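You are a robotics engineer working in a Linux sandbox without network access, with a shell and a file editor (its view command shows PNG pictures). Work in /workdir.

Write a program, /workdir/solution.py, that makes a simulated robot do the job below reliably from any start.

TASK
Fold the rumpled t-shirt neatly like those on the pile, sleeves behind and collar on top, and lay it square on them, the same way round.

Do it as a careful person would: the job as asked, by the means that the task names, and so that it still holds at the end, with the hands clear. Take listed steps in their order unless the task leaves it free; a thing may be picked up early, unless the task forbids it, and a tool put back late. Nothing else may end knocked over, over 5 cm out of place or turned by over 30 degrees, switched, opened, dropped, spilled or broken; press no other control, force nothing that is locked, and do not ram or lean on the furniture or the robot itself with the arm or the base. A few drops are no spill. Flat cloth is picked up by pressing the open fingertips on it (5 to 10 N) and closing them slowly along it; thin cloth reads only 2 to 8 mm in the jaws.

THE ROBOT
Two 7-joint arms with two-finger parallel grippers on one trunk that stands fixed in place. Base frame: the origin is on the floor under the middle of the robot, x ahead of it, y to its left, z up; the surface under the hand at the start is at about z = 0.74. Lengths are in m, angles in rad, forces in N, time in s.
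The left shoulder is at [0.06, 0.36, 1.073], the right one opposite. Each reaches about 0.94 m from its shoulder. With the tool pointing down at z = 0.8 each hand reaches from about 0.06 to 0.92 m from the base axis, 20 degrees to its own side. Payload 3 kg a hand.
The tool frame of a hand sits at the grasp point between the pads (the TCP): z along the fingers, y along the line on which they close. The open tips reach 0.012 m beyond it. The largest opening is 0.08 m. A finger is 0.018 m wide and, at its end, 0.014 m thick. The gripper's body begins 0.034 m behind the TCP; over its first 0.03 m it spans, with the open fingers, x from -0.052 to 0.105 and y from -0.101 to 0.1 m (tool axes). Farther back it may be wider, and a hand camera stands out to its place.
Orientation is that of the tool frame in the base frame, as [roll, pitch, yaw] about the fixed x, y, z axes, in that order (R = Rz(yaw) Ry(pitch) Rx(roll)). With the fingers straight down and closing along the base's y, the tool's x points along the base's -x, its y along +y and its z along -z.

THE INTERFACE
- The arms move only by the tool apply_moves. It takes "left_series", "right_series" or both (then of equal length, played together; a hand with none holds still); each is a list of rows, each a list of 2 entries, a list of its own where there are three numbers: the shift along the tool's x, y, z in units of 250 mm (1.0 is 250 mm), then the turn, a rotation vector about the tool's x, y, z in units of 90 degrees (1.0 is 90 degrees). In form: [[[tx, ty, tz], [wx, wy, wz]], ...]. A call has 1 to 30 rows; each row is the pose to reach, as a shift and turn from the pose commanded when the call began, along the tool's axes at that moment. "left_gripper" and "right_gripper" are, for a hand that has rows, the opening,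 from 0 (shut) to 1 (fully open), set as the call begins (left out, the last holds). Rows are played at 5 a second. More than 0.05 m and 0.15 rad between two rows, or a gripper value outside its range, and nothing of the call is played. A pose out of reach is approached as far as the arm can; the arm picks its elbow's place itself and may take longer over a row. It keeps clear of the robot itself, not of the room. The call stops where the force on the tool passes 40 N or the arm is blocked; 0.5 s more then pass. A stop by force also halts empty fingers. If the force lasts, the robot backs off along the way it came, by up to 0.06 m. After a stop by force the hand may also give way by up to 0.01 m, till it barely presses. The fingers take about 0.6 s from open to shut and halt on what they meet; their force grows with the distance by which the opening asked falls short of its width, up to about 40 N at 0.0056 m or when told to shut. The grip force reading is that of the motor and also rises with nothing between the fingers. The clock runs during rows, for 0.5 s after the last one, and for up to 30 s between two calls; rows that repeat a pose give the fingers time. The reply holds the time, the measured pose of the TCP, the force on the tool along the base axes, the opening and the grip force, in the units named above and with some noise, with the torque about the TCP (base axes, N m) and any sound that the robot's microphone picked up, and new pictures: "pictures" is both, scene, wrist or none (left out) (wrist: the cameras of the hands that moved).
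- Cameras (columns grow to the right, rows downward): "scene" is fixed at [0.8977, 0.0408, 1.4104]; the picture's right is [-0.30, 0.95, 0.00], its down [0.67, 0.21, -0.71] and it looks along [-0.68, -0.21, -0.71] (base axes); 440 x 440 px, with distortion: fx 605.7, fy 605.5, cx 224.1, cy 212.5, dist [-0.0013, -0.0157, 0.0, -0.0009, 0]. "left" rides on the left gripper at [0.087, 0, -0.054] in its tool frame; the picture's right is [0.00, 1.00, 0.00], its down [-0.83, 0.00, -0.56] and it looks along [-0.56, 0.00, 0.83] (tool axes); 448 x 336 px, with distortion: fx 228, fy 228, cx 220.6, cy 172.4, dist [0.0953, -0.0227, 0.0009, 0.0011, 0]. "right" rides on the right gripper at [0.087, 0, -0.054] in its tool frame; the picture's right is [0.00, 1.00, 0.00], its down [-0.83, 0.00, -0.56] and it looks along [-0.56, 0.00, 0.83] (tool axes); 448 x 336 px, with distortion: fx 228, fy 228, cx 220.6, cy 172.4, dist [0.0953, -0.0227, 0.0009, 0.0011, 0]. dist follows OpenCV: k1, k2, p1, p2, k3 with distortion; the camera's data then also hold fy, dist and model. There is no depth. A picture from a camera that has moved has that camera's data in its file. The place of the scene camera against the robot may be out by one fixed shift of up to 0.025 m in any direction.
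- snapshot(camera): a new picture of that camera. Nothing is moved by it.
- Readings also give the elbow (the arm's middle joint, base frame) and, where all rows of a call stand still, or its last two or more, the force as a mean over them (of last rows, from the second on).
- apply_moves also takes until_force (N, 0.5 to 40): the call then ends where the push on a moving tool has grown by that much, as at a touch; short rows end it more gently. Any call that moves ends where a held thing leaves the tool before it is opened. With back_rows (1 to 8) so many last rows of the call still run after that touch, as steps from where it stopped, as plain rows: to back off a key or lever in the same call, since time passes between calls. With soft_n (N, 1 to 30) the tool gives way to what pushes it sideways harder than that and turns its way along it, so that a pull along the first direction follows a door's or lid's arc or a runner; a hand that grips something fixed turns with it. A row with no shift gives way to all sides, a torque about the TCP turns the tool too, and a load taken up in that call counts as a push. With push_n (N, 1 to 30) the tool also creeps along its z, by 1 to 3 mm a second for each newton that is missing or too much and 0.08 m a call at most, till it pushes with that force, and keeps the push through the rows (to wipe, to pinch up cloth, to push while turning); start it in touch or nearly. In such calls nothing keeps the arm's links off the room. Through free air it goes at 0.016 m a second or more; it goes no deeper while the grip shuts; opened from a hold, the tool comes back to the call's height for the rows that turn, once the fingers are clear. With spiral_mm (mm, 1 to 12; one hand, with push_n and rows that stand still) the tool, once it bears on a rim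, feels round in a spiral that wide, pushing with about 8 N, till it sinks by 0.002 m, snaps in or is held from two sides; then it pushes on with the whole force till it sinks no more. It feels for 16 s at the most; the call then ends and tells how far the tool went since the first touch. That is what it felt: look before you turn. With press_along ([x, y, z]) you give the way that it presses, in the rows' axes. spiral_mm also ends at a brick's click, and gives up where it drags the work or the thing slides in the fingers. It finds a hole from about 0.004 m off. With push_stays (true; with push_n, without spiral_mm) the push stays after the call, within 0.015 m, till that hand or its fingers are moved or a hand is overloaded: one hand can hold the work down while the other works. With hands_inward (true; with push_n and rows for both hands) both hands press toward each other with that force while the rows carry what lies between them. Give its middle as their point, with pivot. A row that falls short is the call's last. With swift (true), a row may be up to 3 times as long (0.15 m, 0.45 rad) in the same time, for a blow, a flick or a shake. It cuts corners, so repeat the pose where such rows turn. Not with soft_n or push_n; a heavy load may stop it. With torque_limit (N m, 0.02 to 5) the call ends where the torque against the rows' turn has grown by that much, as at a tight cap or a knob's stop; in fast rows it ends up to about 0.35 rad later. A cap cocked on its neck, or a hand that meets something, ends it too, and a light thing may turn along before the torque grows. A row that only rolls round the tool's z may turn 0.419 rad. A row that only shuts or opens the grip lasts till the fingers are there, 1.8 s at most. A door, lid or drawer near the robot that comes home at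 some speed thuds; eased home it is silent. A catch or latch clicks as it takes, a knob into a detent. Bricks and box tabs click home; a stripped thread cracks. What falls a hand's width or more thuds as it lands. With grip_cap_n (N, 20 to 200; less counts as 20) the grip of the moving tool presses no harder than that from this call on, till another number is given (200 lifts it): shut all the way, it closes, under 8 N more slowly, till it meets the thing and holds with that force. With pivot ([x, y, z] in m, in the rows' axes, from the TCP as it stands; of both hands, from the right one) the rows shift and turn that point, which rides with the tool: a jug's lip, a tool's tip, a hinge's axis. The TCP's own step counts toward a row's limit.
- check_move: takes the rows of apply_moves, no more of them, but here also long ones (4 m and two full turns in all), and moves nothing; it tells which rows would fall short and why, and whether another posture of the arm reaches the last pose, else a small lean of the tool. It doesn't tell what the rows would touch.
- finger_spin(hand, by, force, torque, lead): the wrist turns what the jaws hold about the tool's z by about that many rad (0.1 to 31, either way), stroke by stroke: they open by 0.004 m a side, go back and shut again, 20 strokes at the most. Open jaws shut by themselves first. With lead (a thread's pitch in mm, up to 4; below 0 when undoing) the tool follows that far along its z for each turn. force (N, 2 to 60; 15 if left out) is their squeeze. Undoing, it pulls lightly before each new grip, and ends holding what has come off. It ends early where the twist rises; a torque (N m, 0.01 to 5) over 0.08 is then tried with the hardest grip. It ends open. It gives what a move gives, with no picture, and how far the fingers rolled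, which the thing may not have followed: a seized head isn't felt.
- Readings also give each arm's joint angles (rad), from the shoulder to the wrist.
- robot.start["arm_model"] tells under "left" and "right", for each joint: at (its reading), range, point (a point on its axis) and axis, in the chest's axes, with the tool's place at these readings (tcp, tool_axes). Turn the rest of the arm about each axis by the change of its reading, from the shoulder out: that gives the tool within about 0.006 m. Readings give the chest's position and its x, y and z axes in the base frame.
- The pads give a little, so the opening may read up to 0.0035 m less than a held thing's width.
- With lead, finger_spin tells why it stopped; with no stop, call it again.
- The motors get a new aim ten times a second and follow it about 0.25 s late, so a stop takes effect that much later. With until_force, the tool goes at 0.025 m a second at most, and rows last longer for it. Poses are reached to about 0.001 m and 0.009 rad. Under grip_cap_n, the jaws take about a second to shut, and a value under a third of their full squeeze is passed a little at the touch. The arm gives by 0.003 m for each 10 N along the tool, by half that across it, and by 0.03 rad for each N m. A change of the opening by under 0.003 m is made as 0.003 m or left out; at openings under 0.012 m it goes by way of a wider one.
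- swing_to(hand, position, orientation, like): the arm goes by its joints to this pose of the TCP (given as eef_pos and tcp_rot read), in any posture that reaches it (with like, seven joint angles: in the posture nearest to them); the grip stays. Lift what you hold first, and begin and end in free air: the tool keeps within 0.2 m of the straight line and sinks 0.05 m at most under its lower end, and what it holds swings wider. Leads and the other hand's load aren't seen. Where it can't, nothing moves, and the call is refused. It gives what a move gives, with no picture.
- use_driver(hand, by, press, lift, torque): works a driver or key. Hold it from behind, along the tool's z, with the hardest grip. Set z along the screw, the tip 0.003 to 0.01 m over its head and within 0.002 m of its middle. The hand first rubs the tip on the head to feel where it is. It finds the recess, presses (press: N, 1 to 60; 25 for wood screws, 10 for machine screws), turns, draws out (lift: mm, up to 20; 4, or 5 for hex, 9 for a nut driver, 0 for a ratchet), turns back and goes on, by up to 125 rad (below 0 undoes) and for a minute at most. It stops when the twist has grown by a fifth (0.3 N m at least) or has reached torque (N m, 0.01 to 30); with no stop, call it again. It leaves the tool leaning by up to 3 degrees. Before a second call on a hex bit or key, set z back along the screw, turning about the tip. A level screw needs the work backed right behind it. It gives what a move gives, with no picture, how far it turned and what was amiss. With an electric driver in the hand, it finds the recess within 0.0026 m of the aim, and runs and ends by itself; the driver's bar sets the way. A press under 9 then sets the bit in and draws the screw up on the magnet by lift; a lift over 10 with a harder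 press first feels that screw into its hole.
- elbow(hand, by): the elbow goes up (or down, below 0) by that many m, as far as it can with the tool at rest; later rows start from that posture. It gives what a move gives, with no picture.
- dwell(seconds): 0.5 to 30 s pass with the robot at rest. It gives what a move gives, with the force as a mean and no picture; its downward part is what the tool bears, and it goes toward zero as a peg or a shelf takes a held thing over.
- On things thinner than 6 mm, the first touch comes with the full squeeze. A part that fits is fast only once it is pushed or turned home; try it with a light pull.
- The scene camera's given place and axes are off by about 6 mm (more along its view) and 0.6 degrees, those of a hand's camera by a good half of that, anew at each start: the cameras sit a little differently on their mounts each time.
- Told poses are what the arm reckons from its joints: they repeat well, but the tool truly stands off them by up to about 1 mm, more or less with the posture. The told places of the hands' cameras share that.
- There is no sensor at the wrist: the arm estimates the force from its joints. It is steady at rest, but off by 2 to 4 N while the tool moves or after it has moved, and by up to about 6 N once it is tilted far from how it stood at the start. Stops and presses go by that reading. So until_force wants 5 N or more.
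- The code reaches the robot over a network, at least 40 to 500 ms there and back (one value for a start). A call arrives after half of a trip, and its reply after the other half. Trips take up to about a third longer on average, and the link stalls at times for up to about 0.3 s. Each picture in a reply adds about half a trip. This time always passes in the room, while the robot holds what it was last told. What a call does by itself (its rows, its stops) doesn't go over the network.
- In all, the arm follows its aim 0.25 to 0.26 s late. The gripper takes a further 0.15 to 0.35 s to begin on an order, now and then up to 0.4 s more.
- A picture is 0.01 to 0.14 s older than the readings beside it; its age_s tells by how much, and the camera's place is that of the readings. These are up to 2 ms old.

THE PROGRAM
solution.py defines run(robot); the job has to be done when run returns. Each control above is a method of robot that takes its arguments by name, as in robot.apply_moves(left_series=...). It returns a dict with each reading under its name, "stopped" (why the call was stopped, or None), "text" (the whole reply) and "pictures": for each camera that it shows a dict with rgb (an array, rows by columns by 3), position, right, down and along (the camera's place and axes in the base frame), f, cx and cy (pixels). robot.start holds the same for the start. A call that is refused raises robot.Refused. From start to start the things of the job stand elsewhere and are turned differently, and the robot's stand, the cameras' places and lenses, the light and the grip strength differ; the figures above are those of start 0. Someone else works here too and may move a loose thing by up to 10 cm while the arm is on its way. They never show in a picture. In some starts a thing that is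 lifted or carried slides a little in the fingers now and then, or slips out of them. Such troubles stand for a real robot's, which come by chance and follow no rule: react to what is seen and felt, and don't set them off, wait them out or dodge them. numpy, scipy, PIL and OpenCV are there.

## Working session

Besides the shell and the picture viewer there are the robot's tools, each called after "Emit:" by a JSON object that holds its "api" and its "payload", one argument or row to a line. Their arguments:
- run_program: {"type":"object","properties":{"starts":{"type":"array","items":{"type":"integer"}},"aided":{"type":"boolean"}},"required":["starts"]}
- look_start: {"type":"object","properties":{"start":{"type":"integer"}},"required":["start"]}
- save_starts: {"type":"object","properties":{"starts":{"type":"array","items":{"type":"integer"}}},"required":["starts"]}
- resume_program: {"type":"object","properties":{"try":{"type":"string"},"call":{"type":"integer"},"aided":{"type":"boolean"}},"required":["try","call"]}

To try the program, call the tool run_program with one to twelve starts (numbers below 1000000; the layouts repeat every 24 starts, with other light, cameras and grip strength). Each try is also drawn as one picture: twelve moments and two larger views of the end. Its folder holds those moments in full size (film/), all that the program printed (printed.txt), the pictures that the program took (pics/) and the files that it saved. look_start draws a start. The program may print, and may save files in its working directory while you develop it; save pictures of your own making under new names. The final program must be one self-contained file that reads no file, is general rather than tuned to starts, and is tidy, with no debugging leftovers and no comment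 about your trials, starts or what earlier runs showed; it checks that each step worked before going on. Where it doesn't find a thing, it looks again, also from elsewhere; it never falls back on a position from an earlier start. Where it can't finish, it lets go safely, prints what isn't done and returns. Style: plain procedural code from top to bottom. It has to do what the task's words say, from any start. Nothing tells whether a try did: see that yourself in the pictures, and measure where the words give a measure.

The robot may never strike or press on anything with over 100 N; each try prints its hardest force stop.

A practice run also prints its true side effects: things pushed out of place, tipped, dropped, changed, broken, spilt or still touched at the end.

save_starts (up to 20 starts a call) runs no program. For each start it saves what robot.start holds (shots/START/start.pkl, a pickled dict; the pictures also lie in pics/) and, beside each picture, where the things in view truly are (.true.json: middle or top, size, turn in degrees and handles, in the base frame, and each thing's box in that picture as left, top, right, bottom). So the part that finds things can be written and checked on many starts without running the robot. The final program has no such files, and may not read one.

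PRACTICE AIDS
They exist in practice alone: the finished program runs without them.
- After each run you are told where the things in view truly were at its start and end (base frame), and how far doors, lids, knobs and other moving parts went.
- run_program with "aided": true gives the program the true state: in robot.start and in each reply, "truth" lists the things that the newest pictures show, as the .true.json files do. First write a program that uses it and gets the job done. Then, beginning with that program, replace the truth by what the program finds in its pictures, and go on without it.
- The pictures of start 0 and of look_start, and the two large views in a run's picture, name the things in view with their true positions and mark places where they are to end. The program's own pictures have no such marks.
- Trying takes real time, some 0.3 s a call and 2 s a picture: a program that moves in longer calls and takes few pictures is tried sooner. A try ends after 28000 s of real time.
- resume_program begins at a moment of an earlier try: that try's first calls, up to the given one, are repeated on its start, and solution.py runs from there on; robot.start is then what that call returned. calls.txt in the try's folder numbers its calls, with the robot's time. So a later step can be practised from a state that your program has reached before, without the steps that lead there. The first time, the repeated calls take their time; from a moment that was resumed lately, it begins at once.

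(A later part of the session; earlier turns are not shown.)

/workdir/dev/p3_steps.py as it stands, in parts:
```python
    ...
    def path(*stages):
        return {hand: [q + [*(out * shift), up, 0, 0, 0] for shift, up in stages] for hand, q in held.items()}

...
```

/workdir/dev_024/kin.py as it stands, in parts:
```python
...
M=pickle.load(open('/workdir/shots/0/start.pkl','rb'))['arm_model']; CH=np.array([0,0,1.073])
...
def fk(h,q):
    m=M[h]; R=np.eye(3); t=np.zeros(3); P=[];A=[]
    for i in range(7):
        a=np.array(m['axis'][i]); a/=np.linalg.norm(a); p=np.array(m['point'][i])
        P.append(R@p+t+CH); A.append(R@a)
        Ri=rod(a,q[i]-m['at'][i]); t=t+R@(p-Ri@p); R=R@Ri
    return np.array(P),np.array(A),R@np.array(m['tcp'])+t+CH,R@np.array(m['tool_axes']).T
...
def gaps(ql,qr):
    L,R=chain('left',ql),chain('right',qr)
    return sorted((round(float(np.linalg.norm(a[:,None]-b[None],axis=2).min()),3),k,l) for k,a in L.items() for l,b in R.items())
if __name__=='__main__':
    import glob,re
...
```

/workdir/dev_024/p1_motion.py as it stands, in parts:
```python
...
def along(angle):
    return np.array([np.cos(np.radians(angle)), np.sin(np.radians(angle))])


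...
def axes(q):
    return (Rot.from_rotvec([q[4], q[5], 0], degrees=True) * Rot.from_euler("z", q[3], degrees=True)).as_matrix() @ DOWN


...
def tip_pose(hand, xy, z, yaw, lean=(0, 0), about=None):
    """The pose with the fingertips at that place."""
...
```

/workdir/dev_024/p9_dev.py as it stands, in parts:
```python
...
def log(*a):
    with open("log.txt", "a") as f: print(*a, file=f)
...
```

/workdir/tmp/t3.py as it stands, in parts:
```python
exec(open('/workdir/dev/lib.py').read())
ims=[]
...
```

View /workdir/tmp/m.png

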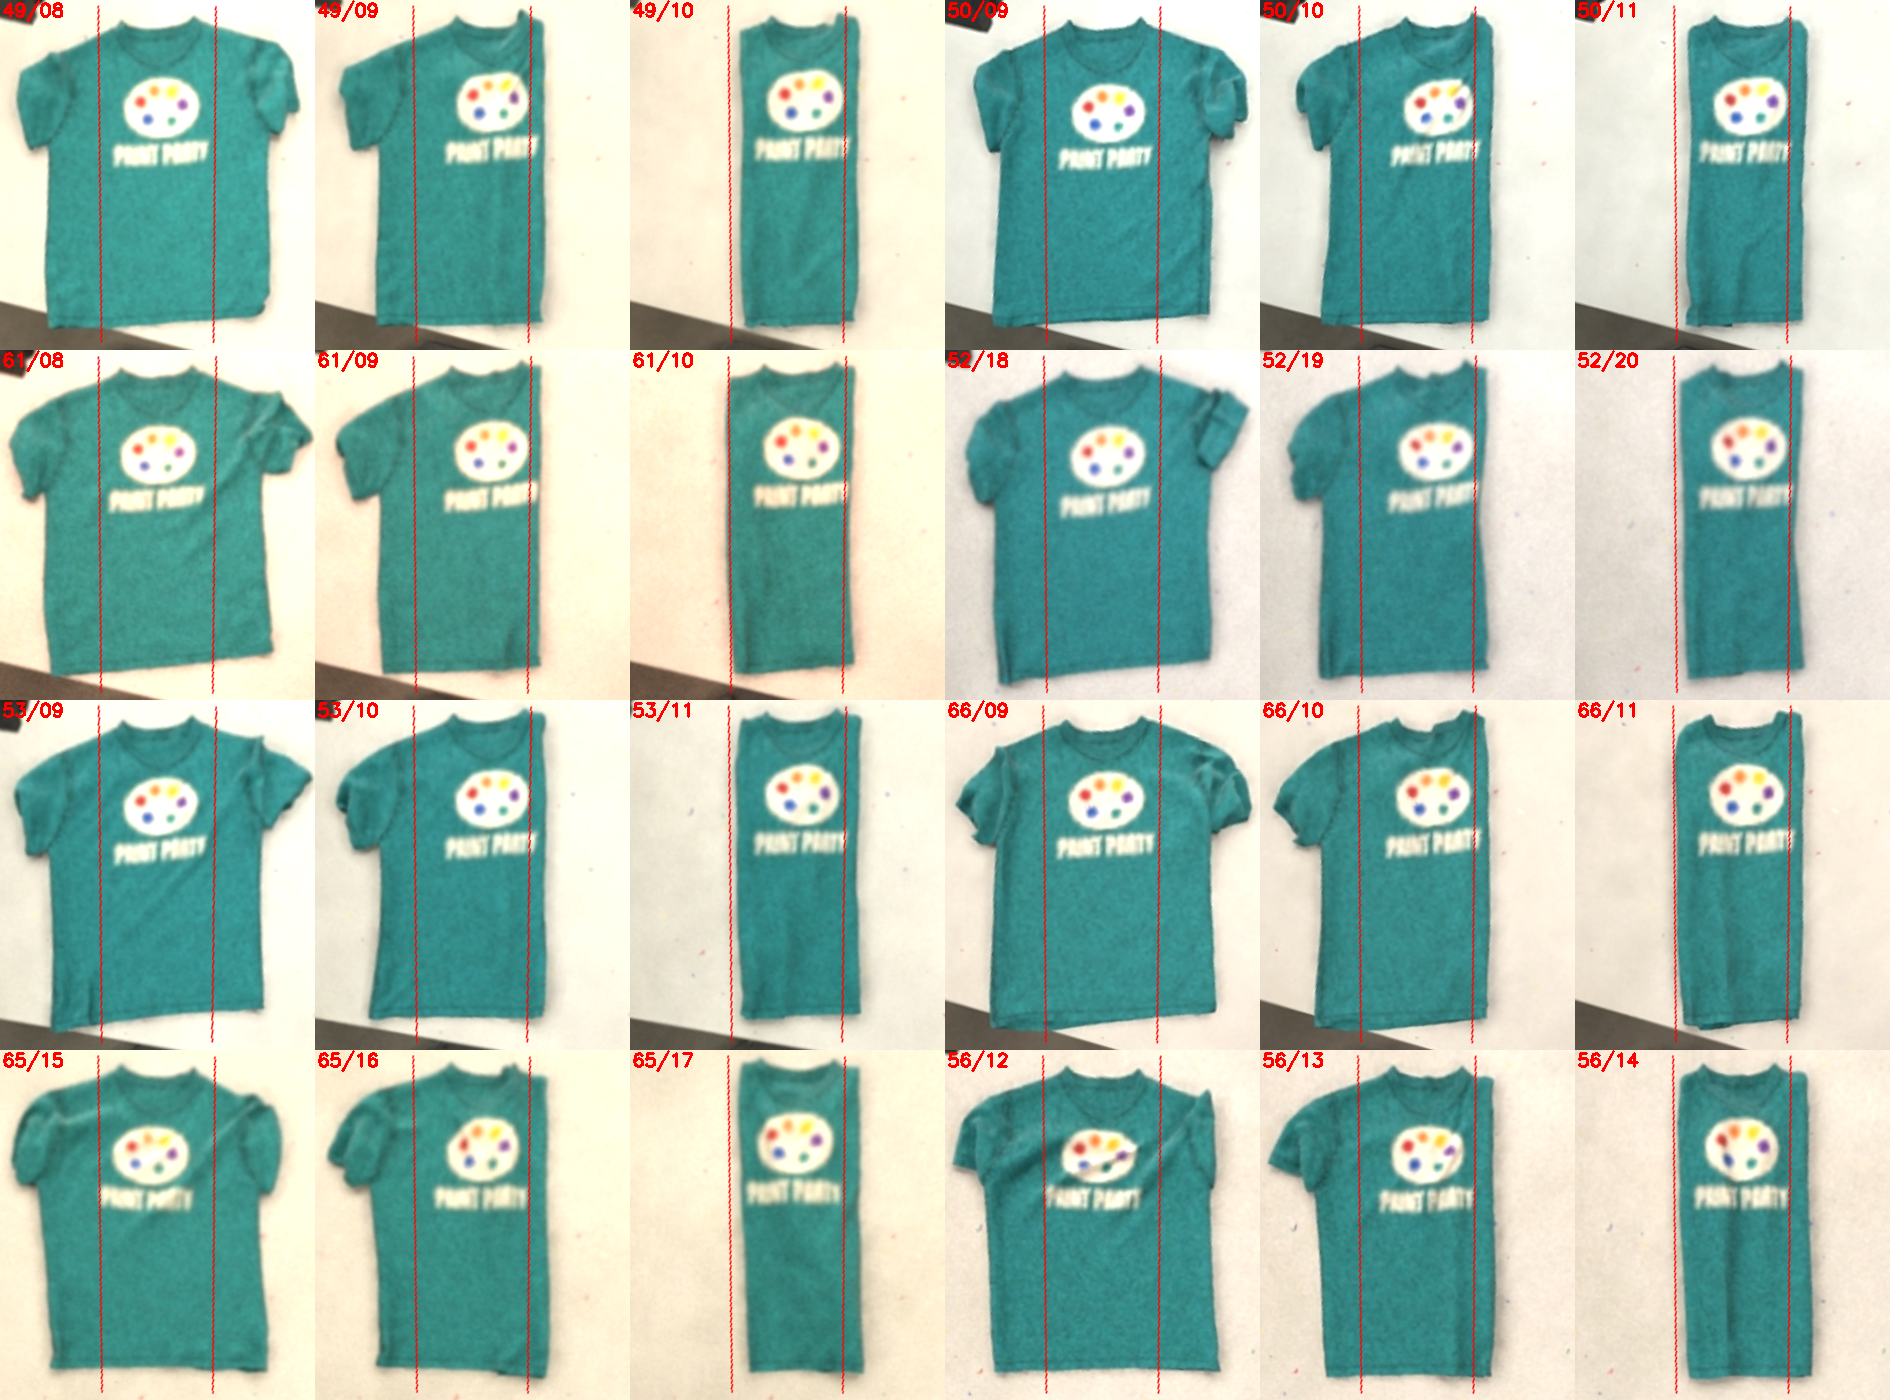

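```bash
cd /workdir && cat > tmp/t4.py <<'EOF'
import sys,glob,re; sys.path.insert(0,'/workdir/dev')
from kin import *
print(M['left']['range'])
for f in sorted(glob.glob('/workdir/runs/02[124]_*/log.txt')):
    for l in open(f):
        if re.search('(pinch|through)<lay_on_pile',l) and l.count(' j[')==2:
            parts=l.split(' | ')[1:3]; q={p[0]:eval(p[p.index(' j[')+2:].split(']')[0]+']') for p in parts}
            if '[[' in l: q=dict(zip('lr',eval(l[l.rindex('[['):])))
            pl=[p for p in parts if p[0]=='l'][0]
            print(f.split('/')[-2],l.split()[0],l.split()[1][:7],'BLOCK' if 'SHORT' in l else '',pl[2:42],q['l'],gaps(q['l'],q['r'])[:3])
EOF
python3 tmp/t4.py; cat shots/0/pics/000_scene.true.json | head -c 1500
```

```text
[[-2.86234, 2.86234], [-1.72788, 1.72788], [-2.86234, 2.86234], [0.10472, 3.03687], [-2.86234, 2.86234], [-0.57596, 3.12414], [-3.64774, 2.07694]]
021_start1 #106 pinch<l  [0.598, 0.102, 0.758] [-81, -11, -2] F[- [0.2, 0.7, 0.2, 2.1, 0.1, 0.3, -1.1] [(0.125, 'hand', 'hand'), (0.128, 'cam', 'hand'), (0.128, 'hand', 'cam')]
021_start1 #107 through  [0.715, 0.128, 1.071] [-81, -11, -2] F[0 [0.1, 0.4, 0.3, 1.5, 0.1, 1.1, -1.1] [(0.066, 'hand', 'hand'), (0.073, 'cam', 'hand'), (0.074, 'cam', 'cam')]
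021_start1 #108 through  [0.641, -0.371, 1.05] [-89, -49, -39] F[ [0.9, 1.1, 0.0, 0.8, -0.1, 0.1, -0.6] [(0.127, 'hand', 'hand'), (0.131, 'cam', 'hand'), (0.139, 'hand', 'cam')]
021_start1 #110 through  [0.479, -0.379, 0.827] [-89, -26, -1] F[ [0.9, 1.2, 0.2, 1.0, 0.1, 0.6, -0.7] [(0.166, 'hand', 'hand'), (0.169, 'cam', 'hand'), (0.169, 'hand', 'cam')]
021_start17 #165 pinch<l  [0.536, 0.116, 0.758] [-67, -10, -4] F[- [0.3, 0.6, 0.2, 2.3, 0.2, 0.1, -1.0] [(0.121, 'hand', 'hand'), (0.122, 'cam', 'hand'), (0.122, 'hand', 'cam')]
021_start17 #166 through  [0.644, 0.165, 1.076] [-67, -10, -4] F[0 [0.2, 0.1, 0.1, 1.9, 0.2, 1.0, -1.0] [(0.122, 'hand', 'hand'), (0.123, 'cam', 'cam'), (0.123, 'cam', 'hand')]
021_start17 #167 through  [0.535, -0.426, 1.053] [-90, -42, -25] F [1.0, 1.0, 0.1, 0.8, -0.1, 0.4, -0.5] [(0.165, 'hand', 'hand'), (0.171, 'cam', 'hand'), (0.176, 'hand', 'flange')]
021_start17 #169 through  [0.339, -0.429, 0.825] [-90, -26, 0] F[1 [1.1, 1.1, 0.2, 1.2, -0.1, 0.5, -0.4] [(0.182, 'hand', 'hand'), (0.184, 'hand', 'cam'), (0.189, 'cam', 'hand')]
021_start6 #112 pinch<l  [0.541, 0.243, 0.757] [-70, -10, -3] F[- [2.3, -0.9, -2.3, 2.3, -1.3, 0.5, -0.2] [(0.183, 'hand', 'hand'), (0.184, 'cam', 'hand'), (0.184, 'flange', 'hand')]
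021_start6 #113 through  [0.654, 0.286, 1.074] [-70, -10, -3] F[- [1.9, -0.7, -1.6, 1.9, -0.6, 1.2, -0.7] [(0.133, 'hand', 'hand'), (0.134, 'cam', 'hand'), (0.138, 'hand', 'cam')]
021_start6 #114 through  [0.633, -0.124, 1.054] [-89, -23, -25] F [2.9, -0.9, -1.9, 1.7, -1.2, 0.7, -0.2] [(0.108, 'hand', 'hand'), (0.109, 'hand', 'cam'), (0.118, 'cam', 'hand')]
021_start6 #116 through  [0.437, -0.128, 0.825] [-89, -26, 0] F[1 [2.8, -1.2, -2.0, 2.1, -1.4, 0.6, 0.1] [(0.168, 'hand', 'hand'), (0.169, 'cam', 'hand'), (0.169, 'hand', 'cam')]
022_start6 #7 pinch<l  [0.553, 0.22, 0.759] [-70, -22, -9] F[-1 [-0.4, 0.7, 0.6, 2.4, 0.4, 0.0, -1.6] [(0.125, 'hand', 'hand'), (0.129, 'cam', 'cam'), (0.129, 'cam', 'hand')]
022_start6 #8 through  [0.663, 0.26, 1.073] [-71, -23, -8] F[0. [-0.5, 0.1, 0.6, 2.0, 0.4, 0.9, -1.4] [(0.159, 'hand', 'hand'), (0.16, 'cam', 'cam'), (0.16, 'cam', 'hand')]
022_start6 #9 through  [0.631, -0.154, 1.057] [-89, -23, -25] F [0.3, 0.5, 0.4, 1.7, -0.4, 0.4, -0.6] [(0.183, 'hand', 'hand'), (0.185, 'hand', 'cam'), (0.186, 'cam', 'cam')]
022_start6 #11 through  [0.435, -0.157, 0.829] [-89, -26, 0] F[1 [0.2, 0.7, 0.6, 2.1, -0.4, 0.1, -0.5] [(0.149, 'cam', 'hand'), (0.149, 'hand', 'hand'), (0.15, 'hand', 'cam')]
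024_start49 #96 pinch<l  [0.584, 0.122, 0.759] [-76, -16, -4] F[- [0.1, 0.6, 0.3, 2.2, 0.4, 0.2, -1.3] [(0.143, 'hand', 'hand'), (0.149, 'cam', 'hand'), (0.15, 'cam', 'cam')]
024_start49 #97 pinch<l  [0.584, 0.122, 0.759] [-76, -16, -4] F[- [0.1, 0.6, 0.3, 2.2, 0.4, 0.2, -1.3] [(0.143, 'hand', 'hand'), (0.149, 'cam', 'hand'), (0.15, 'cam', 'cam')]
024_start49 #98 through  [0.699, 0.153, 1.074] [-76, -16, -4] F[- [0.1, 0.3, 0.2, 1.7, 0.2, 1.0, -1.2] [(0.118, 'hand', 'hand'), (0.122, 'cam', 'cam'), (0.122, 'cam', 'hand')]
024_start49 #99 through  [0.621, -0.386, 1.05] [-90, -50, -39] F[ [1.0, 1.1, -0.1, 0.8, 0.0, 0.1, -0.6] [(0.123, 'hand', 'hand'), (0.133, 'cam', 'hand'), (0.151, 'cam', 'cam')]
024_start49 #101 through  [0.479, -0.39, 0.83] [-90, -28, -1] F[2. [1.0, 1.2, 0.1, 0.9, 0.2, 0.6, -0.7] [(0.111, 'cam', 'hand'), (0.111, 'hand', 'hand'), (0.112, 'hand', 'cam')]
024_start50 #104 pinch<l  [0.584, 0.117, 0.758] [-77, -17, -4] F[1 [0.1, 0.6, 0.3, 2.2, 0.3, 0.2, -1.3] [(0.15, 'hand', 'hand'), (0.151, 'cam', 'hand'), (0.151, 'hand', 'cam')]
024_start50 #105 pinch<l  [0.584, 0.117, 0.758] [-76, -17, -4] F[1 [0.1, 0.6, 0.3, 2.2, 0.3, 0.2, -1.3] [(0.15, 'hand', 'hand'), (0.151, 'cam', 'hand'), (0.151, 'hand', 'cam')]
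024_start50 #106 through  [0.703, 0.146, 1.072] [-76, -16, -4] F[0 [0.1, 0.3, 0.2, 1.7, 0.2, 1.0, -1.2] [(0.12, 'hand', 'hand'), (0.122, 'hand', 'cam'), (0.123, 'cam', 'hand')]
024_start50 #107 through  [0.621, -0.39, 1.05] [-89, -50, -39] F[0 [1.0, 1.2, -0.0, 0.8, 0.0, 0.1, -0.6] [(0.128, 'hand', 'hand'), (0.132, 'cam', 'hand'), (0.137, 'hand', 'cam')]
024_start50 #109 through  [0.48, -0.394, 0.828] [-90, -29, -1] F[1 [1.0, 1.2, 0.1, 0.9, 0.2, 0.6, -0.7] [(0.155, 'hand', 'hand'), (0.156, 'cam', 'cam'), (0.156, 'cam', 'hand')]
024_start52 #190 pinch<l  [0.545, 0.21, 0.758] [-76, -16, -4] F[2. [-0.1, 0.6, 0.4, 2.4, 0.4, 0.1, -1.6] [(0.102, 'hand', 'hand'), (0.108, 'hand', 'cam'), (0.11, 'cam', 'hand')]
024_start52 #191 pinch<l  [0.545, 0.211, 0.758] [-76, -16, -4] F[3 [-0.1, 0.6, 0.4, 2.4, 0.4, 0.1, -1.6] [(0.102, 'hand', 'hand'), (0.108, 'hand', 'cam'), (0.11, 'cam', 'hand')]
024_start52 #192 through BLOCK [0.543, 0.21, 0.763] [-77, -16, -3] F[-0 [-0.138, 0.541, 0.41, 2.384, 0.426, 0.15, -1.548] [(0.136, 'hand', 'hand'), (0.137, 'cam', 'cam'), (0.137, 'cam', 'hand')]
024_start53 #115 pinch<l  [0.556, 0.143, 0.758] [-79, -17, -3] F[0 [0.0, 0.6, 0.4, 2.3, 0.4, 0.2, -1.5] [(0.167, 'cam', 'hand'), (0.167, 'hand', 'hand'), (0.169, 'hand', 'cam')]
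024_start53 #116 through  [0.673, 0.164, 1.074] [-79, -17, -3] F[1 [-0.1, 0.2, 0.4, 1.8, 0.2, 1.0, -1.2] [(0.135, 'hand', 'hand'), (0.138, 'cam', 'hand'), (0.139, 'hand', 'cam')]
024_start53 #117 through  [0.64, -0.251, 1.056] [-89, -25, -23] F[ [0.6, 0.7, 0.3, 1.3, -0.3, 0.6, -0.6] [(0.107, 'hand', 'hand'), (0.108, 'hand', 'cam'), (0.11, 'cam', 'hand')]
024_start53 #119 through  [0.442, -0.255, 0.828] [-89, -26, -1] F[ [0.5, 0.8, 0.5, 1.8, -0.2, 0.3, -0.5] [(0.109, 'hand', 'hand'), (0.11, 'cam', 'hand'), (0.11, 'hand', 'cam')]
024_start56 #141 pinch<l  [0.554, 0.118, 0.759] [-74, -16, -5] F[- [0.1, 0.6, 0.3, 2.3, 0.4, 0.1, -1.3] [(0.167, 'hand', 'hand'), (0.169, 'hand', 'cam'), (0.17, 'cam', 'hand')]
024_start56 #142 pinch<l  [0.554, 0.118, 0.759] [-74, -16, -5] F[- [0.1, 0.6, 0.3, 2.3, 0.4, 0.1, -1.3] [(0.167, 'hand', 'hand'), (0.169, 'hand', 'cam'), (0.17, 'cam', 'hand')]
024_start56 #143 through  [0.669, 0.151, 1.074] [-74, -16, -4] F[- [0.0, 0.2, 0.3, 1.8, 0.2, 0.9, -1.1] [(0.132, 'hand', 'hand'), (0.138, 'hand', 'cam'), (0.14, 'cam', 'cam')]
024_start56 #144 through  [0.541, -0.238, 1.055] [-90, -27, -21] F [0.6, 0.5, 0.3, 1.7, -0.2, 0.4, -0.5] [(0.165, 'hand', 'hand'), (0.17, 'cam', 'cam'), (0.17, 'cam', 'hand')]
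024_start56 #146 through  [0.341, -0.238, 0.826] [-90, -26, 0] F[0 [0.6, 0.7, 0.5, 2.0, -0.3, 0.1, -0.4] [(0.125, 'hand', 'hand'), (0.128, 'hand', 'cam'), (0.129, 'cam', 'hand')]
024_start57 #82 pinch<l  [0.542, 0.238, 0.759] [-77, -16, -4] F[0 [0.0, 0.5, 0.2, 2.4, 0.8, 0.2, -1.9] [(0.175, 'hand', 'hand'), (0.179, 'hand', 'cam'), (0.181, 'cam', 'cam')]
024_start57 #83 through BLOCK [0.54, 0.238, 0.76] [-77, -17, -4] F[1.2 [0.007, 0.504, 0.26, 2.375, 0.798, 0.199, -1.895] [(0.146, 'hand', 'hand'), (0.147, 'cam', 'cam'), (0.147, 'cam', 'hand')]
024_start65 #175 pinch<l  [0.561, 0.074, 0.758] [-73, -16, -5] F[- [0.2, 0.6, 0.3, 2.2, 0.3, 0.1, -1.1] [(0.101, 'cam', 'hand'), (0.101, 'hand', 'cam'), (0.101, 'hand', 'hand')]
024_start65 #176 pinch<l  [0.561, 0.074, 0.758] [-73, -16, -5] F[- [0.2, 0.6, 0.3, 2.2, 0.3, 0.1, -1.1] [(0.101, 'cam', 'hand'), (0.101, 'hand', 'cam'), (0.101, 'hand', 'hand')]
024_start65 #177 through  [0.676, 0.109, 1.077] [-73, -17, -5] F[- [0.1, 0.3, 0.3, 1.8, 0.2, 0.9, -1.0] [(0.149, 'hand', 'hand'), (0.152, 'cam', 'hand'), (0.152, 'flange', 'hand')]
024_start65 #178 through  [0.53, -0.446, 1.054] [-90, -57, -33] F[ [1.1, 1.1, -0.0, 0.8, 0.1, 0.0, -0.6] [(0.148, 'hand', 'hand'), (0.155, 'cam', 'hand'), (0.175, 'cam', 'cam')]
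024_start65 #180 through  [0.34, -0.452, 0.828] [-90, -26, 0] F[-0 [1.2, 1.2, 0.0, 0.9, 0.2, 0.6, -0.5] [(0.143, 'hand', 'hand'), (0.149, 'hand', 'cam'), (0.153, 'cam', 'hand')]
024_start66 #105 pinch<l  [0.642, 0.123, 0.758] [-73, -16, -5] F[- [0.1, 0.7, 0.3, 2.0, 0.3, 0.3, -1.2] [(0.111, 'cam', 'hand'), (0.111, 'hand', 'cam'), (0.111, 'hand', 'hand')]
024_start66 #106 through  [0.756, 0.156, 1.072] [-74, -16, -5] F[0 [0.1, 0.5, 0.2, 1.5, 0.2, 1.1, -1.1] [(0.157, 'hand', 'hand'), (0.161, 'cam', 'hand'), (0.167, 'hand', 'cam')]
024_start66 #107 through  [0.679, -0.338, 1.047] [-90, -47, -42] F [0.9, 1.1, -0.0, 0.8, 0.0, 0.1, -0.7] [(0.134, 'hand', 'hand'), (0.136, 'cam', 'hand'), (0.155, 'hand', 'cam')]
024_start66 #109 through  [0.526, -0.34, 0.826] [-90, -26, 0] F[3. [0.9, 1.1, 0.2, 1.0, 0.2, 0.6, -0.8] [(0.101, 'hand', 'cam'), (0.101, 'hand', 'hand'), (0.102, 'cam', 'hand')]
{"time_s": 0.0, "things": [{"name": "teal t-shirt", "centre": [0.524, -0.056, 0.77], "corners": [[0.458, -0.131, 0.775], [0.6, -0.121, 0.789], [0.563, 0.066, 0.758], [0.422, -0.018, 0.742]], "top_z": 0.818, "own_corners": [[0.49, -0.042, 0.741], [0.503, 0.015, 0.742], [0.482, -0.021, 0.763], [0.558, -0.059, 0.741]], "lies_open": 0.2, "neck": [0.561, 0.005, 0.742], "box": [168, 303, 360, 438]}, {"name": "folded teal t-shirt", "centre": [0.487, -0.442, 0.792], "size": [0.189, 0.229, 0.021], "yaw": -90.0, "tilt": 0, "foot_top_z": [0.782, 0.802], "box": [-5, 198, 74, 333]}, {"name": "folded teal t-shirt", "centre": [0.5, -0.443, 0.771], "size": [0.189, 0.229, 0.021], "yaw": -89.0, "tilt": 0, "foot_top_z": [0.758, 0.783], "box": [-5, 231, 74, 345]}, {"name": "folded teal t-shirt", "centre": [0.491, -0.44, 0.75], "size": [0.189, 0.229, 0.021], "yaw": -91.0, "tilt": 0, "foot_top_z": [0.738, 0.762], "box":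 [-5, 237, 83, 353]}]}
```

```bash
cd /workdir && cat > tmp/t4.py <<'EOF'
import sys,glob,re; sys.path.insert(0,'/workdir/dev')
from kin import *
np.set_printoptions(precision=3,suppress=True)
for ql,qr in ([[-0.138, 0.541, 0.41, 2.384, 0.426, 0.15, -1.548], [0.374, 0.901, 0.386, 1.695, 0.426, 0.421, -1.578]],[[0.007, 0.504, 0.26, 2.375, 0.798, 0.199, -1.895], [0.391, 0.932, 0.4, 1.667, 0.391, 0.4, -1.524]]):
    print([g for g in gaps(ql,qr) if g[0]<0.3])
    for h,q in (('left',ql),('right',qr)):
        P,A,t,R=fk(h,q); print(h,P[3],P[4],P[5],P[6],t)
EOF
python3 tmp/t4.py; grep -h "other arm" runs/0[12]*/log.txt | grep -o "blocked ([^)]*)" | sort | uniq -c; grep -l "forearm on" runs/*/log.txt; tail -22 runs/024_start57/calls.txt | head -5;  sed -n 80,86p runs/024_start57/calls.txt | cut -c1-400
```

```text
[(0.136, 'hand', 'hand'), (0.137, 'cam', 'cam'), (0.137, 'cam', 'hand'), (0.137, 'hand', 'cam'), (0.154, 'flange', 'cam'), (0.154, 'flange', 'hand'), (0.16, 'cam', 'flange'), (0.16, 'hand', 'flange'), (0.168, 'flange', 'flange'), (0.226, 'wrist', 'flange'), (0.229, 'wrist', 'cam'), (0.229, 'wrist', 'hand'), (0.231, 'fore', 'hand'), (0.236, 'flange', 'wrist'), (0.242, 'hand', 'fore'), (0.242, 'hand', 'wrist'), (0.243, 'cam', 'wrist'), (0.245, 'fore', 'flange'), (0.248, 'fore', 'cam'), (0.25, 'flange', 'fore'), (0.251, 'fore', 'fore'), (0.251, 'fore', 'wrist'), (0.251, 'wrist', 'fore'), (0.251, 'wrist', 'wrist'), (0.257, 'cam', 'fore')]
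left [0.29  0.359 1.305] [0.446 0.25  0.961] [0.446 0.25  0.961] [0.539 0.238 0.859] [0.544 0.21  0.763]
right [ 0.323 -0.223  1.209] [0.504 0.006 0.946] [0.504 0.006 0.946] [0.579 0.076 0.853] [0.569 0.123 0.766]
[(0.146, 'hand', 'hand'), (0.147, 'cam', 'cam'), (0.147, 'cam', 'hand'), (0.147, 'hand', 'cam'), (0.165, 'flange', 'cam'), (0.165, 'flange', 'hand'), (0.169, 'cam', 'flange'), (0.169, 'hand', 'flange'), (0.178, 'flange', 'flange'), (0.224, 'fore', 'hand'), (0.224, 'wrist', 'hand'), (0.231, 'wrist', 'flange'), (0.233, 'fore', 'flange'), (0.235, 'wrist', 'cam'), (0.239, 'fore', 'cam'), (0.239, 'fore', 'fore'), (0.239, 'fore', 'wrist'), (0.239, 'wrist', 'fore'), (0.239, 'wrist', 'wrist'), (0.245, 'flange', 'wrist'), (0.251, 'cam', 'wrist'), (0.251, 'hand', 'wrist'), (0.252, 'hand', 'fore'), (0.263, 'flange', 'fore'), (0.267, 'cam', 'fore')]
left [0.282 0.337 1.311] [0.451 0.252 0.967] [0.451 0.252 0.967] [0.534 0.267 0.857] [0.541 0.238 0.761]
right [ 0.324 -0.216  1.2  ] [0.498 0.02  0.939] [0.498 0.02  0.939] [0.573 0.093 0.848] [0.563 0.141 0.761]
     13 blocked (arm near the other arm)
      4 blocked (forearm on the other arm)
runs/024_start52/log.txt
runs/024_start57/log.txt
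179 460.5 s apply_moves
180 460.6 s snapshot
181 464.1 s swing_to
182 465.8 s apply_moves
183 467.6 s apply_moves
80 210.3 s apply_moves
81 212.2 s apply_moves
82 215.0 s apply_moves
83 216.0 s apply_moves
84 218.9 s apply_moves
85 223.7 s apply_moves
86 223.9 s snapshot
```

```bash
cd /workdir && cat > tmp/t4.py <<'EOF'
import sys,glob,re; sys.path.insert(0,'/workdir/dev')
from kin import *
exec(open('/workdir/dev/p1_motion.py').read())
np.set_printoptions(precision=3,suppress=True)
def ik3(h,p,R,q):
    q=np.array(q,float)
    for _ in range(60):
        P,A,t,Rt=fk(h,q); e=np.r_[p-t,0.3*Rot.from_matrix(R@Rt.T).as_rotvec()]
        if np.linalg.norm(e)<3e-4: break
        J=np.vstack([np.cross(A,t-P).T,0.3*A.T])
        q+=J.T@np.linalg.solve(J@J.T+1e-4*np.eye(6),e)
    return q
def bul(ql,qr):
    out=[]
    Pl,Al,_,_=fk('left',ql); Pr,Ar,_,_=fk('right',qr)
    for a in(1,-1):
        for b in (1,-1): out.append(np.linalg.norm(Pl[4]+.08*a*Al[5]-Pr[4]-.08*b*Ar[5]))
    return np.array(out),np.linalg.norm(Pl[4]-Pr[4])
if __name__=='__main__':
  for f in sorted(glob.glob('/workdir/runs/02[24]_*/log.txt')):
    for l in open(f):
        if re.search('(pinch|through)<lay_on_pile|SHORT.*blocked',l) and l.count(' j[')==2:
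            parts=l.split(' | ')[1:3]; q={}
            for p in parts:
                h={'l':'left','r':'right'}[p[0]]; j=eval(p[p.index(' j[')+2:].split(']')[0]+']'); a,b=re.findall(r'\[[^]]*\]',p)[:2]; ps=np.array(eval(a)+eval(b),float)
                q[p[0]]=ik3(h,ps[:3],axes(ps),j)
            pl=[p for p in parts if p[0]=='l'][0]
            print(f.split('/')[-2],l.split()[0],l.split()[1][:7],'BLOCK' if 'SHORT' in l else '     ',pl[2:24],*bul(q['l'],q['r']),gaps(q['l'],q['r'])[0])
EOF
python3 tmp/t4.py; grep SHORT runs/022*/log.txt | cut -c1-600
```

```text
022_start6 #7 pinch<l       [0.553, 0.22, 0.759] [ [0.259 0.397 0.105 0.259] 0.25072799586863365 (0.122, 'hand', 'hand')
022_start6 #8 through       [0.663, 0.26, 1.073] [ [0.305 0.433 0.159 0.303] 0.2943723751737946 (0.127, 'hand', 'hand')
022_start6 #9 through       [0.631, -0.154, 1.057] [0.283 0.414 0.24  0.339] 0.3053793900666716 (0.122, 'hand', 'hand')
022_start6 #11 through       [0.435, -0.157, 0.829] [0.272 0.393 0.217 0.294] 0.27884451861229764 (0.128, 'hand', 'hand')
024_start49 #96 pinch<l       [0.584, 0.122, 0.759]  [0.26  0.395 0.11  0.253] 0.24943780254731096 (0.127, 'cam', 'cam')
024_start49 #97 pinch<l       [0.584, 0.122, 0.759]  [0.26  0.395 0.11  0.253] 0.24943780254731096 (0.127, 'cam', 'cam')
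024_start49 #98 through       [0.699, 0.153, 1.074]  [0.295 0.428 0.148 0.298] 0.2873404531595204 (0.127, 'cam', 'cam')
024_start49 #99 through       [0.621, -0.386, 1.05]  [0.365 0.454 0.34  0.38 ] 0.37022195915228984 (0.15, 'hand', 'hand')
024_start49 #101 through       [0.479, -0.39, 0.83] [ [0.273 0.372 0.209 0.253] 0.2593087834437515 (0.132, 'hand', 'hand')
024_start50 #104 pinch<l       [0.584, 0.117, 0.758]  [0.266 0.4   0.117 0.259] 0.2552624067411342 (0.127, 'hand', 'hand')
024_start50 #105 pinch<l       [0.584, 0.117, 0.758]  [0.266 0.4   0.116 0.259] 0.2548764564607132 (0.128, 'hand', 'hand')
024_start50 #106 through       [0.703, 0.146, 1.072]  [0.296 0.428 0.148 0.297] 0.2871991044025165 (0.127, 'cam', 'cam')
024_start50 #107 through       [0.621, -0.39, 1.05] [ [0.361 0.452 0.335 0.376] 0.36640331549869326 (0.147, 'hand', 'hand')
024_start50 #109 through       [0.48, -0.394, 0.828]  [0.276 0.373 0.21  0.252] 0.26061817571423895 (0.132, 'hand', 'hand')
024_start52 #190 pinch<l       [0.545, 0.21, 0.758] [ [0.26  0.397 0.102 0.255] 0.24980666859290204 (0.136, 'hand', 'hand')
024_start52 #191 pinch<l       [0.545, 0.211, 0.758]  [0.261 0.398 0.103 0.255] 0.2506223297949 (0.137, 'hand', 'hand')
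024_start52 #192 through BLOCK [0.543, 0.21, 0.763] [ [0.262 0.399 0.104 0.256] 0.2514703674368915 (0.136, 'cam', 'cam')
024_start53 #115 pinch<l       [0.556, 0.143, 0.758]  [0.262 0.395 0.106 0.252] 0.24896654021186576 (0.133, 'cam', 'cam')
024_start53 #116 through       [0.673, 0.164, 1.074]  [0.3   0.43  0.149 0.298] 0.2895994885527951 (0.128, 'cam', 'cam')
024_start53 #117 through       [0.64, -0.251, 1.056]  [0.279 0.408 0.235 0.324] 0.29699279320478295 (0.126, 'hand', 'hand')
024_start53 #119 through       [0.442, -0.255, 0.828] [0.264 0.379 0.213 0.274] 0.2659487826714163 (0.129, 'cam', 'cam')
024_start56 #141 pinch<l       [0.554, 0.118, 0.759]  [0.271 0.401 0.124 0.258] 0.2574459415302844 (0.14, 'cam', 'cam')
024_start56 #142 pinch<l       [0.554, 0.118, 0.759]  [0.271 0.402 0.125 0.258] 0.2577761948657281 (0.14, 'cam', 'cam')
024_start56 #143 through       [0.669, 0.151, 1.074]  [0.304 0.436 0.158 0.306] 0.29594381506632744 (0.135, 'hand', 'hand')
024_start56 #144 through       [0.541, -0.238, 1.055] [0.29  0.419 0.25  0.341] 0.3113167966302236 (0.137, 'hand', 'hand')
024_start56 #146 through       [0.341, -0.238, 0.826] [0.264 0.396 0.242 0.327] 0.2919125057527987 (0.135, 'hand', 'hand')
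024_start57 #82 pinch<l       [0.542, 0.238, 0.759]  [0.241 0.382 0.1   0.251] 0.23771135287423648 (0.147, 'hand', 'hand')
024_start57 #83 through BLOCK [0.54, 0.238, 0.76] [- [0.245 0.384 0.104 0.255] 0.24103346263874367 (0.147, 'hand', 'hand')
024_start65 #175 pinch<l       [0.561, 0.074, 0.758]  [0.268 0.396 0.136 0.258] 0.2561648510543643 (0.13, 'hand', 'hand')
024_start65 #176 pinch<l       [0.561, 0.074, 0.758]  [0.268 0.396 0.136 0.258] 0.2561648510543643 (0.13, 'hand', 'hand')
024_start65 #177 through       [0.676, 0.109, 1.077]  [0.301 0.433 0.16  0.307] 0.29424671901179494 (0.131, 'cam', 'cam')
024_start65 #178 through       [0.53, -0.446, 1.054]  [0.376 0.456 0.348 0.379] 0.3753952099627819 (0.154, 'hand', 'hand')
024_start65 #180 through       [0.34, -0.452, 0.828]  [0.268 0.346 0.24  0.241] 0.2526061614524076 (0.13, 'cam', 'cam')
024_start66 #105 pinch<l       [0.642, 0.123, 0.758]  [0.272 0.406 0.126 0.268] 0.26245626354349255 (0.129, 'cam', 'cam')
024_start66 #106 through       [0.756, 0.156, 1.072]  [0.306 0.435 0.156 0.306] 0.2957416277111209 (0.126, 'hand', 'hand')
024_start66 #107 through       [0.679, -0.338, 1.047] [0.361 0.454 0.325 0.375] 0.36448305960230154 (0.144, 'hand', 'hand')
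024_start66 #109 through       [0.526, -0.34, 0.826]  [0.264 0.376 0.182 0.251] 0.25330380909110756 (0.128, 'cam', 'cam')
#6 press<pinch t=327.6/59 | l [0.551, 0.22, 0.76] [-70, -22, -8] F[-1.9, -0.4, 0.8] w=0.05 g=0.0 j[-0.4, 0.6, 0.6, 2.4, 0.4, 0.0, -1.6] SHORT stopped in row 1 (right hand): the arm was blocked; the commanded pose is now the measured one want {'left': [0.551, 0.22, 0.759, -70.178, -22.411, -8.284]} :: [[-0.431, 0.644, 0.649, 2.409, 0.431, 0.012, -1.578], [0.428, 0.984, 0.365, 1.524, 0.197, 0.553, -1.461]]
```

```bash
cd /workdir && cat > tmp/t5.py <<'EOF'
exec(open('/workdir/tmp/t4.py').read().split("if __name__")[0])
def ikj(h,ps,j3):
    q=ik(h,ps[:3],axes(ps))
    for j in np.linspace(0,j3,6):
        q[2]=j
        for _ in range(30):
            P,A,t,Rt=fk(h,q); e=np.r_[ps[:3]-t,0.3*Rot.from_matrix(axes(ps)@Rt.T).as_rotvec()]
            if np.linalg.norm(e)<3e-4: break
            J=np.vstack([np.cross(A,t-P).T,0.3*A.T]); J[:,2]=0
            q+=J.T@np.linalg.solve(J@J.T+1e-4*np.eye(6),e)
    return q
def case(x=0.555,y=0.19,hd=14,ll=17,rl=29,span=0.07,jl=0.35,jr=0.38,z=0.746,lp=0,rp=0):
    c=np.array([x,y]); n=along(hd+90)
    L=tip_pose('left',c+n*span/2,z,hd-90,-ll*along(hd)+lp*n); R=tip_pose('right',c-n*span/2,z,hd+90,rl*along(hd)+rp*n)
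    ql,qr=ikj('left',L,jl),ikj('right',R,jr)
    return round(bul(ql,qr)[0][2],3), round(ql[5],2), fk('left',ql)[0][3], fk('right',qr)[0][3]
if __name__=='__main__':
  print('base',case())
  for k,vs in dict(x=(.5,.6,.65),y=(0.05,.1,.15,.23),hd=(0,8,20,26,32),ll=(8,24,29),span=(.08,),jl=(-.3,0,.7,1.0),jr=(-.3,0,.7,1.0),lp=(-5,5),rp=(-5,5)).items():
    for v in vs: print(k,v,case(**{k:v}))
EOF
python3 tmp/t5.py
```

```text
base (np.float64(0.086), np.float64(0.15), array([0.29 , 0.351, 1.304]), array([ 0.324, -0.209,  1.191]))
x 0.5 (np.float64(0.075), np.float64(0.11), array([0.271, 0.332, 1.32 ]), array([ 0.305, -0.201,  1.219]))
x 0.6 (np.float64(0.103), np.float64(0.21), array([0.306, 0.364, 1.288]), array([ 0.337, -0.211,  1.163]))
x 0.65 (np.float64(0.118), np.float64(0.3), array([0.323, 0.374, 1.266]), array([ 0.346, -0.209,  1.12 ]))
y 0.05 (np.float64(0.122), np.float64(0.11), array([0.301, 0.297, 1.284]), array([ 0.322, -0.271,  1.246]))
y 0.1 (np.float64(0.096), np.float64(0.12), array([0.297, 0.314, 1.293]), array([ 0.324, -0.249,  1.23 ]))
y 0.15 (np.float64(0.085), np.float64(0.13), array([0.293, 0.333, 1.3  ]), array([ 0.325, -0.227,  1.21 ]))
y 0.23 (np.float64(0.094), np.float64(0.18), array([0.287, 0.37 , 1.308]), array([ 0.322, -0.19 ,  1.169]))
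hd 0 (np.float64(0.104), np.float64(0.26), array([0.294, 0.362, 1.301]), array([ 0.316, -0.204,  1.203]))
hd 8 (np.float64(0.093), np.float64(0.2), array([0.292, 0.356, 1.303]), array([ 0.32 , -0.207,  1.197]))
hd 20 (np.float64(0.082), np.float64(0.11), array([0.289, 0.345, 1.305]), array([ 0.328, -0.209,  1.184]))
hd 26 (np.float64(0.078), np.float64(0.07), array([0.288, 0.339, 1.306]), array([ 0.331, -0.209,  1.176]))
hd 32 (np.float64(0.075), np.float64(0.03), array([0.287, 0.331, 1.306]), array([ 0.334, -0.207,  1.166]))
ll 8 (np.float64(0.129), np.float64(0.2), array([0.293, 0.371, 1.302]), array([ 0.324, -0.209,  1.191]))
ll 24 (np.float64(0.113), np.float64(0.23), array([0.291, 0.351, 1.303]), array([ 0.324, -0.209,  1.191]))
ll 29 (np.float64(0.142), np.float64(0.29), array([0.293, 0.357, 1.302]), array([ 0.324, -0.209,  1.191]))
span 0.08 (np.float64(0.094), np.float64(0.15), array([0.289, 0.353, 1.305]), array([ 0.325, -0.211,  1.193]))
jl -0.3 (np.float64(0.088), np.float64(0.42), array([0.263, 0.247, 1.302]), array([ 0.324, -0.209,  1.191]))
jl 0 (np.float64(0.083), np.float64(0.29), array([0.277, 0.291, 1.307]), array([ 0.324, -0.209,  1.191]))
jl 0.7 (np.float64(0.202), np.float64(0.21), array([0.298, 0.482, 1.261]), array([ 0.324, -0.209,  1.191]))
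jl 1.0 (np.float64(0.231), np.float64(0.55), array([0.279, 0.576, 1.184]), array([ 0.324, -0.209,  1.191]))
jr -0.3 (np.float64(0.063), np.float64(0.15), array([0.29 , 0.351, 1.304]), array([ 0.248, -0.121,  1.192]))
jr 0 (np.float64(0.066), np.float64(0.15), array([0.29 , 0.351, 1.304]), array([ 0.281, -0.155,  1.2  ]))
jr 0.7 (np.float64(0.132), np.float64(0.15), array([0.29 , 0.351, 1.304]), array([ 0.363, -0.27 ,  1.156]))
jr 1.0 (np.float64(0.17), np.float64(0.15), array([0.29 , 0.351, 1.304]), array([ 0.384, -0.323,  1.093]))
lp -5 (np.float64(0.073), np.float64(0.05), array([0.29 , 0.337, 1.303]), array([ 0.324, -0.209,  1.191]))
lp 5 (np.float64(0.098), np.float64(0.27), array([0.292, 0.36 , 1.303]), array([ 0.324, -0.209,  1.191]))
rp -5 (np.float64(0.086), np.float64(0.15), array([0.29 , 0.351, 1.304]), array([ 0.32 , -0.206,  1.197]))
rp 5 (np.float64(0.089), np.float64(0.15), array([0.29 , 0.351, 1.304]), array([ 0.328, -0.21 ,  1.184]))
```

```bash
cd /workdir && cat > tmp/t6.py <<'EOF'
exec(open('/workdir/tmp/t5.py').read().split("if __name__=='__main__':\n  print")[0])
for x in (0.555,0.60,0.655):
  for y in (0.03,0.08,0.13,0.19):
    s=f'x {x} y {y}: '
    for ll,rl in ((17,29),(23,28),(28,28)):
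        s+=f' | {ll}/{rl} '+' '.join('%.3f(%.2f)'%case(x=x,y=y,ll=ll,rl=rl,jl=jl,jr=jr)[:2] for jl,jr in ((0.1,0.38),(0.35,0.38),(0.7,0.7)))
    print(s)
EOF
python3 tmp/t6.py
```

```text
x 0.555 y 0.03:  | 17/29 0.082(0.20) 0.134(0.11) 0.249(0.28) | 23/28 0.070(0.23) 0.083(0.11) 0.271(0.17) | 28/28 0.087(0.28) 0.087(0.16) 0.163(-0.08)
x 0.555 y 0.08:  | 17/29 0.068(0.21) 0.105(0.11) 0.250(0.25) | 23/28 0.076(0.26) 0.079(0.14) 0.268(0.14) | 28/28 0.101(0.32) 0.099(0.20) 0.163(-0.03)
x 0.555 y 0.13:  | 17/29 0.067(0.23) 0.087(0.13) 0.247(0.23) | 23/28 0.092(0.29) 0.089(0.17) 0.148(0.04) | 28/28 0.119(0.35) 0.116(0.23) 0.161(0.03)
x 0.555 y 0.19:  | 17/29 0.082(0.25) 0.086(0.15) 0.237(0.21) | 23/28 0.114(0.32) 0.109(0.21) 0.232(0.11) | 28/28 0.142(0.39) 0.137(0.28) 0.172(0.09)
x 0.6 y 0.03:  | 17/29 0.096(0.27) 0.142(0.20) 0.235(0.34) | 23/28 0.084(0.27) 0.106(0.16) 0.249(0.22) | 28/28 0.094(0.31) 0.098(0.19) 0.258(0.12)
x 0.6 y 0.08:  | 17/29 0.083(0.27) 0.124(0.19) 0.233(0.31) | 23/28 0.085(0.29) 0.096(0.18) 0.243(0.20) | 28/28 0.104(0.34) 0.104(0.22) 0.241(0.10)
x 0.6 y 0.13:  | 17/29 0.080(0.28) 0.110(0.19) 0.228(0.29) | 23/28 0.095(0.32) 0.098(0.21) 0.232(0.18) | 28/28 0.118(0.37) 0.115(0.25) 0.209(0.08)
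x 0.6 y 0.19:  | 17/29 0.087(0.30) 0.103(0.21) 0.218(0.29) | 23/28 0.112(0.35) 0.109(0.24) 0.212(0.18) | 28/28 0.137(0.41) 0.132(0.30) 0.180(0.12)
x 0.655 y 0.03:  | 17/29 0.109(0.36) 0.147(0.31) 0.219(0.43) | 23/28 0.100(0.34) 0.128(0.25) 0.228(0.31) | 28/28 0.106(0.36) 0.118(0.24) 0.231(0.21)
x 0.655 y 0.08:  | 17/29 0.099(0.35) 0.135(0.30) 0.216(0.41) | 23/28 0.098(0.36) 0.118(0.26) 0.222(0.29) | 28/28 0.111(0.39) 0.117(0.27) 0.219(0.20)
x 0.655 y 0.13:  | 17/29 0.094(0.36) 0.125(0.30) 0.210(0.39) | 23/28 0.102(0.38) 0.114(0.28) 0.212(0.29) | 28/28 0.120(0.42) 0.121(0.30) 0.204(0.21)
x 0.655 y 0.19:  | 17/29 0.097(0.37) 0.119(0.31) 0.200(0.39) | 23/28 0.113(0.41) 0.118(0.31) 0.198(0.30) | 28/28 0.134(0.45) 0.132(0.34) 0.189(0.24)
```

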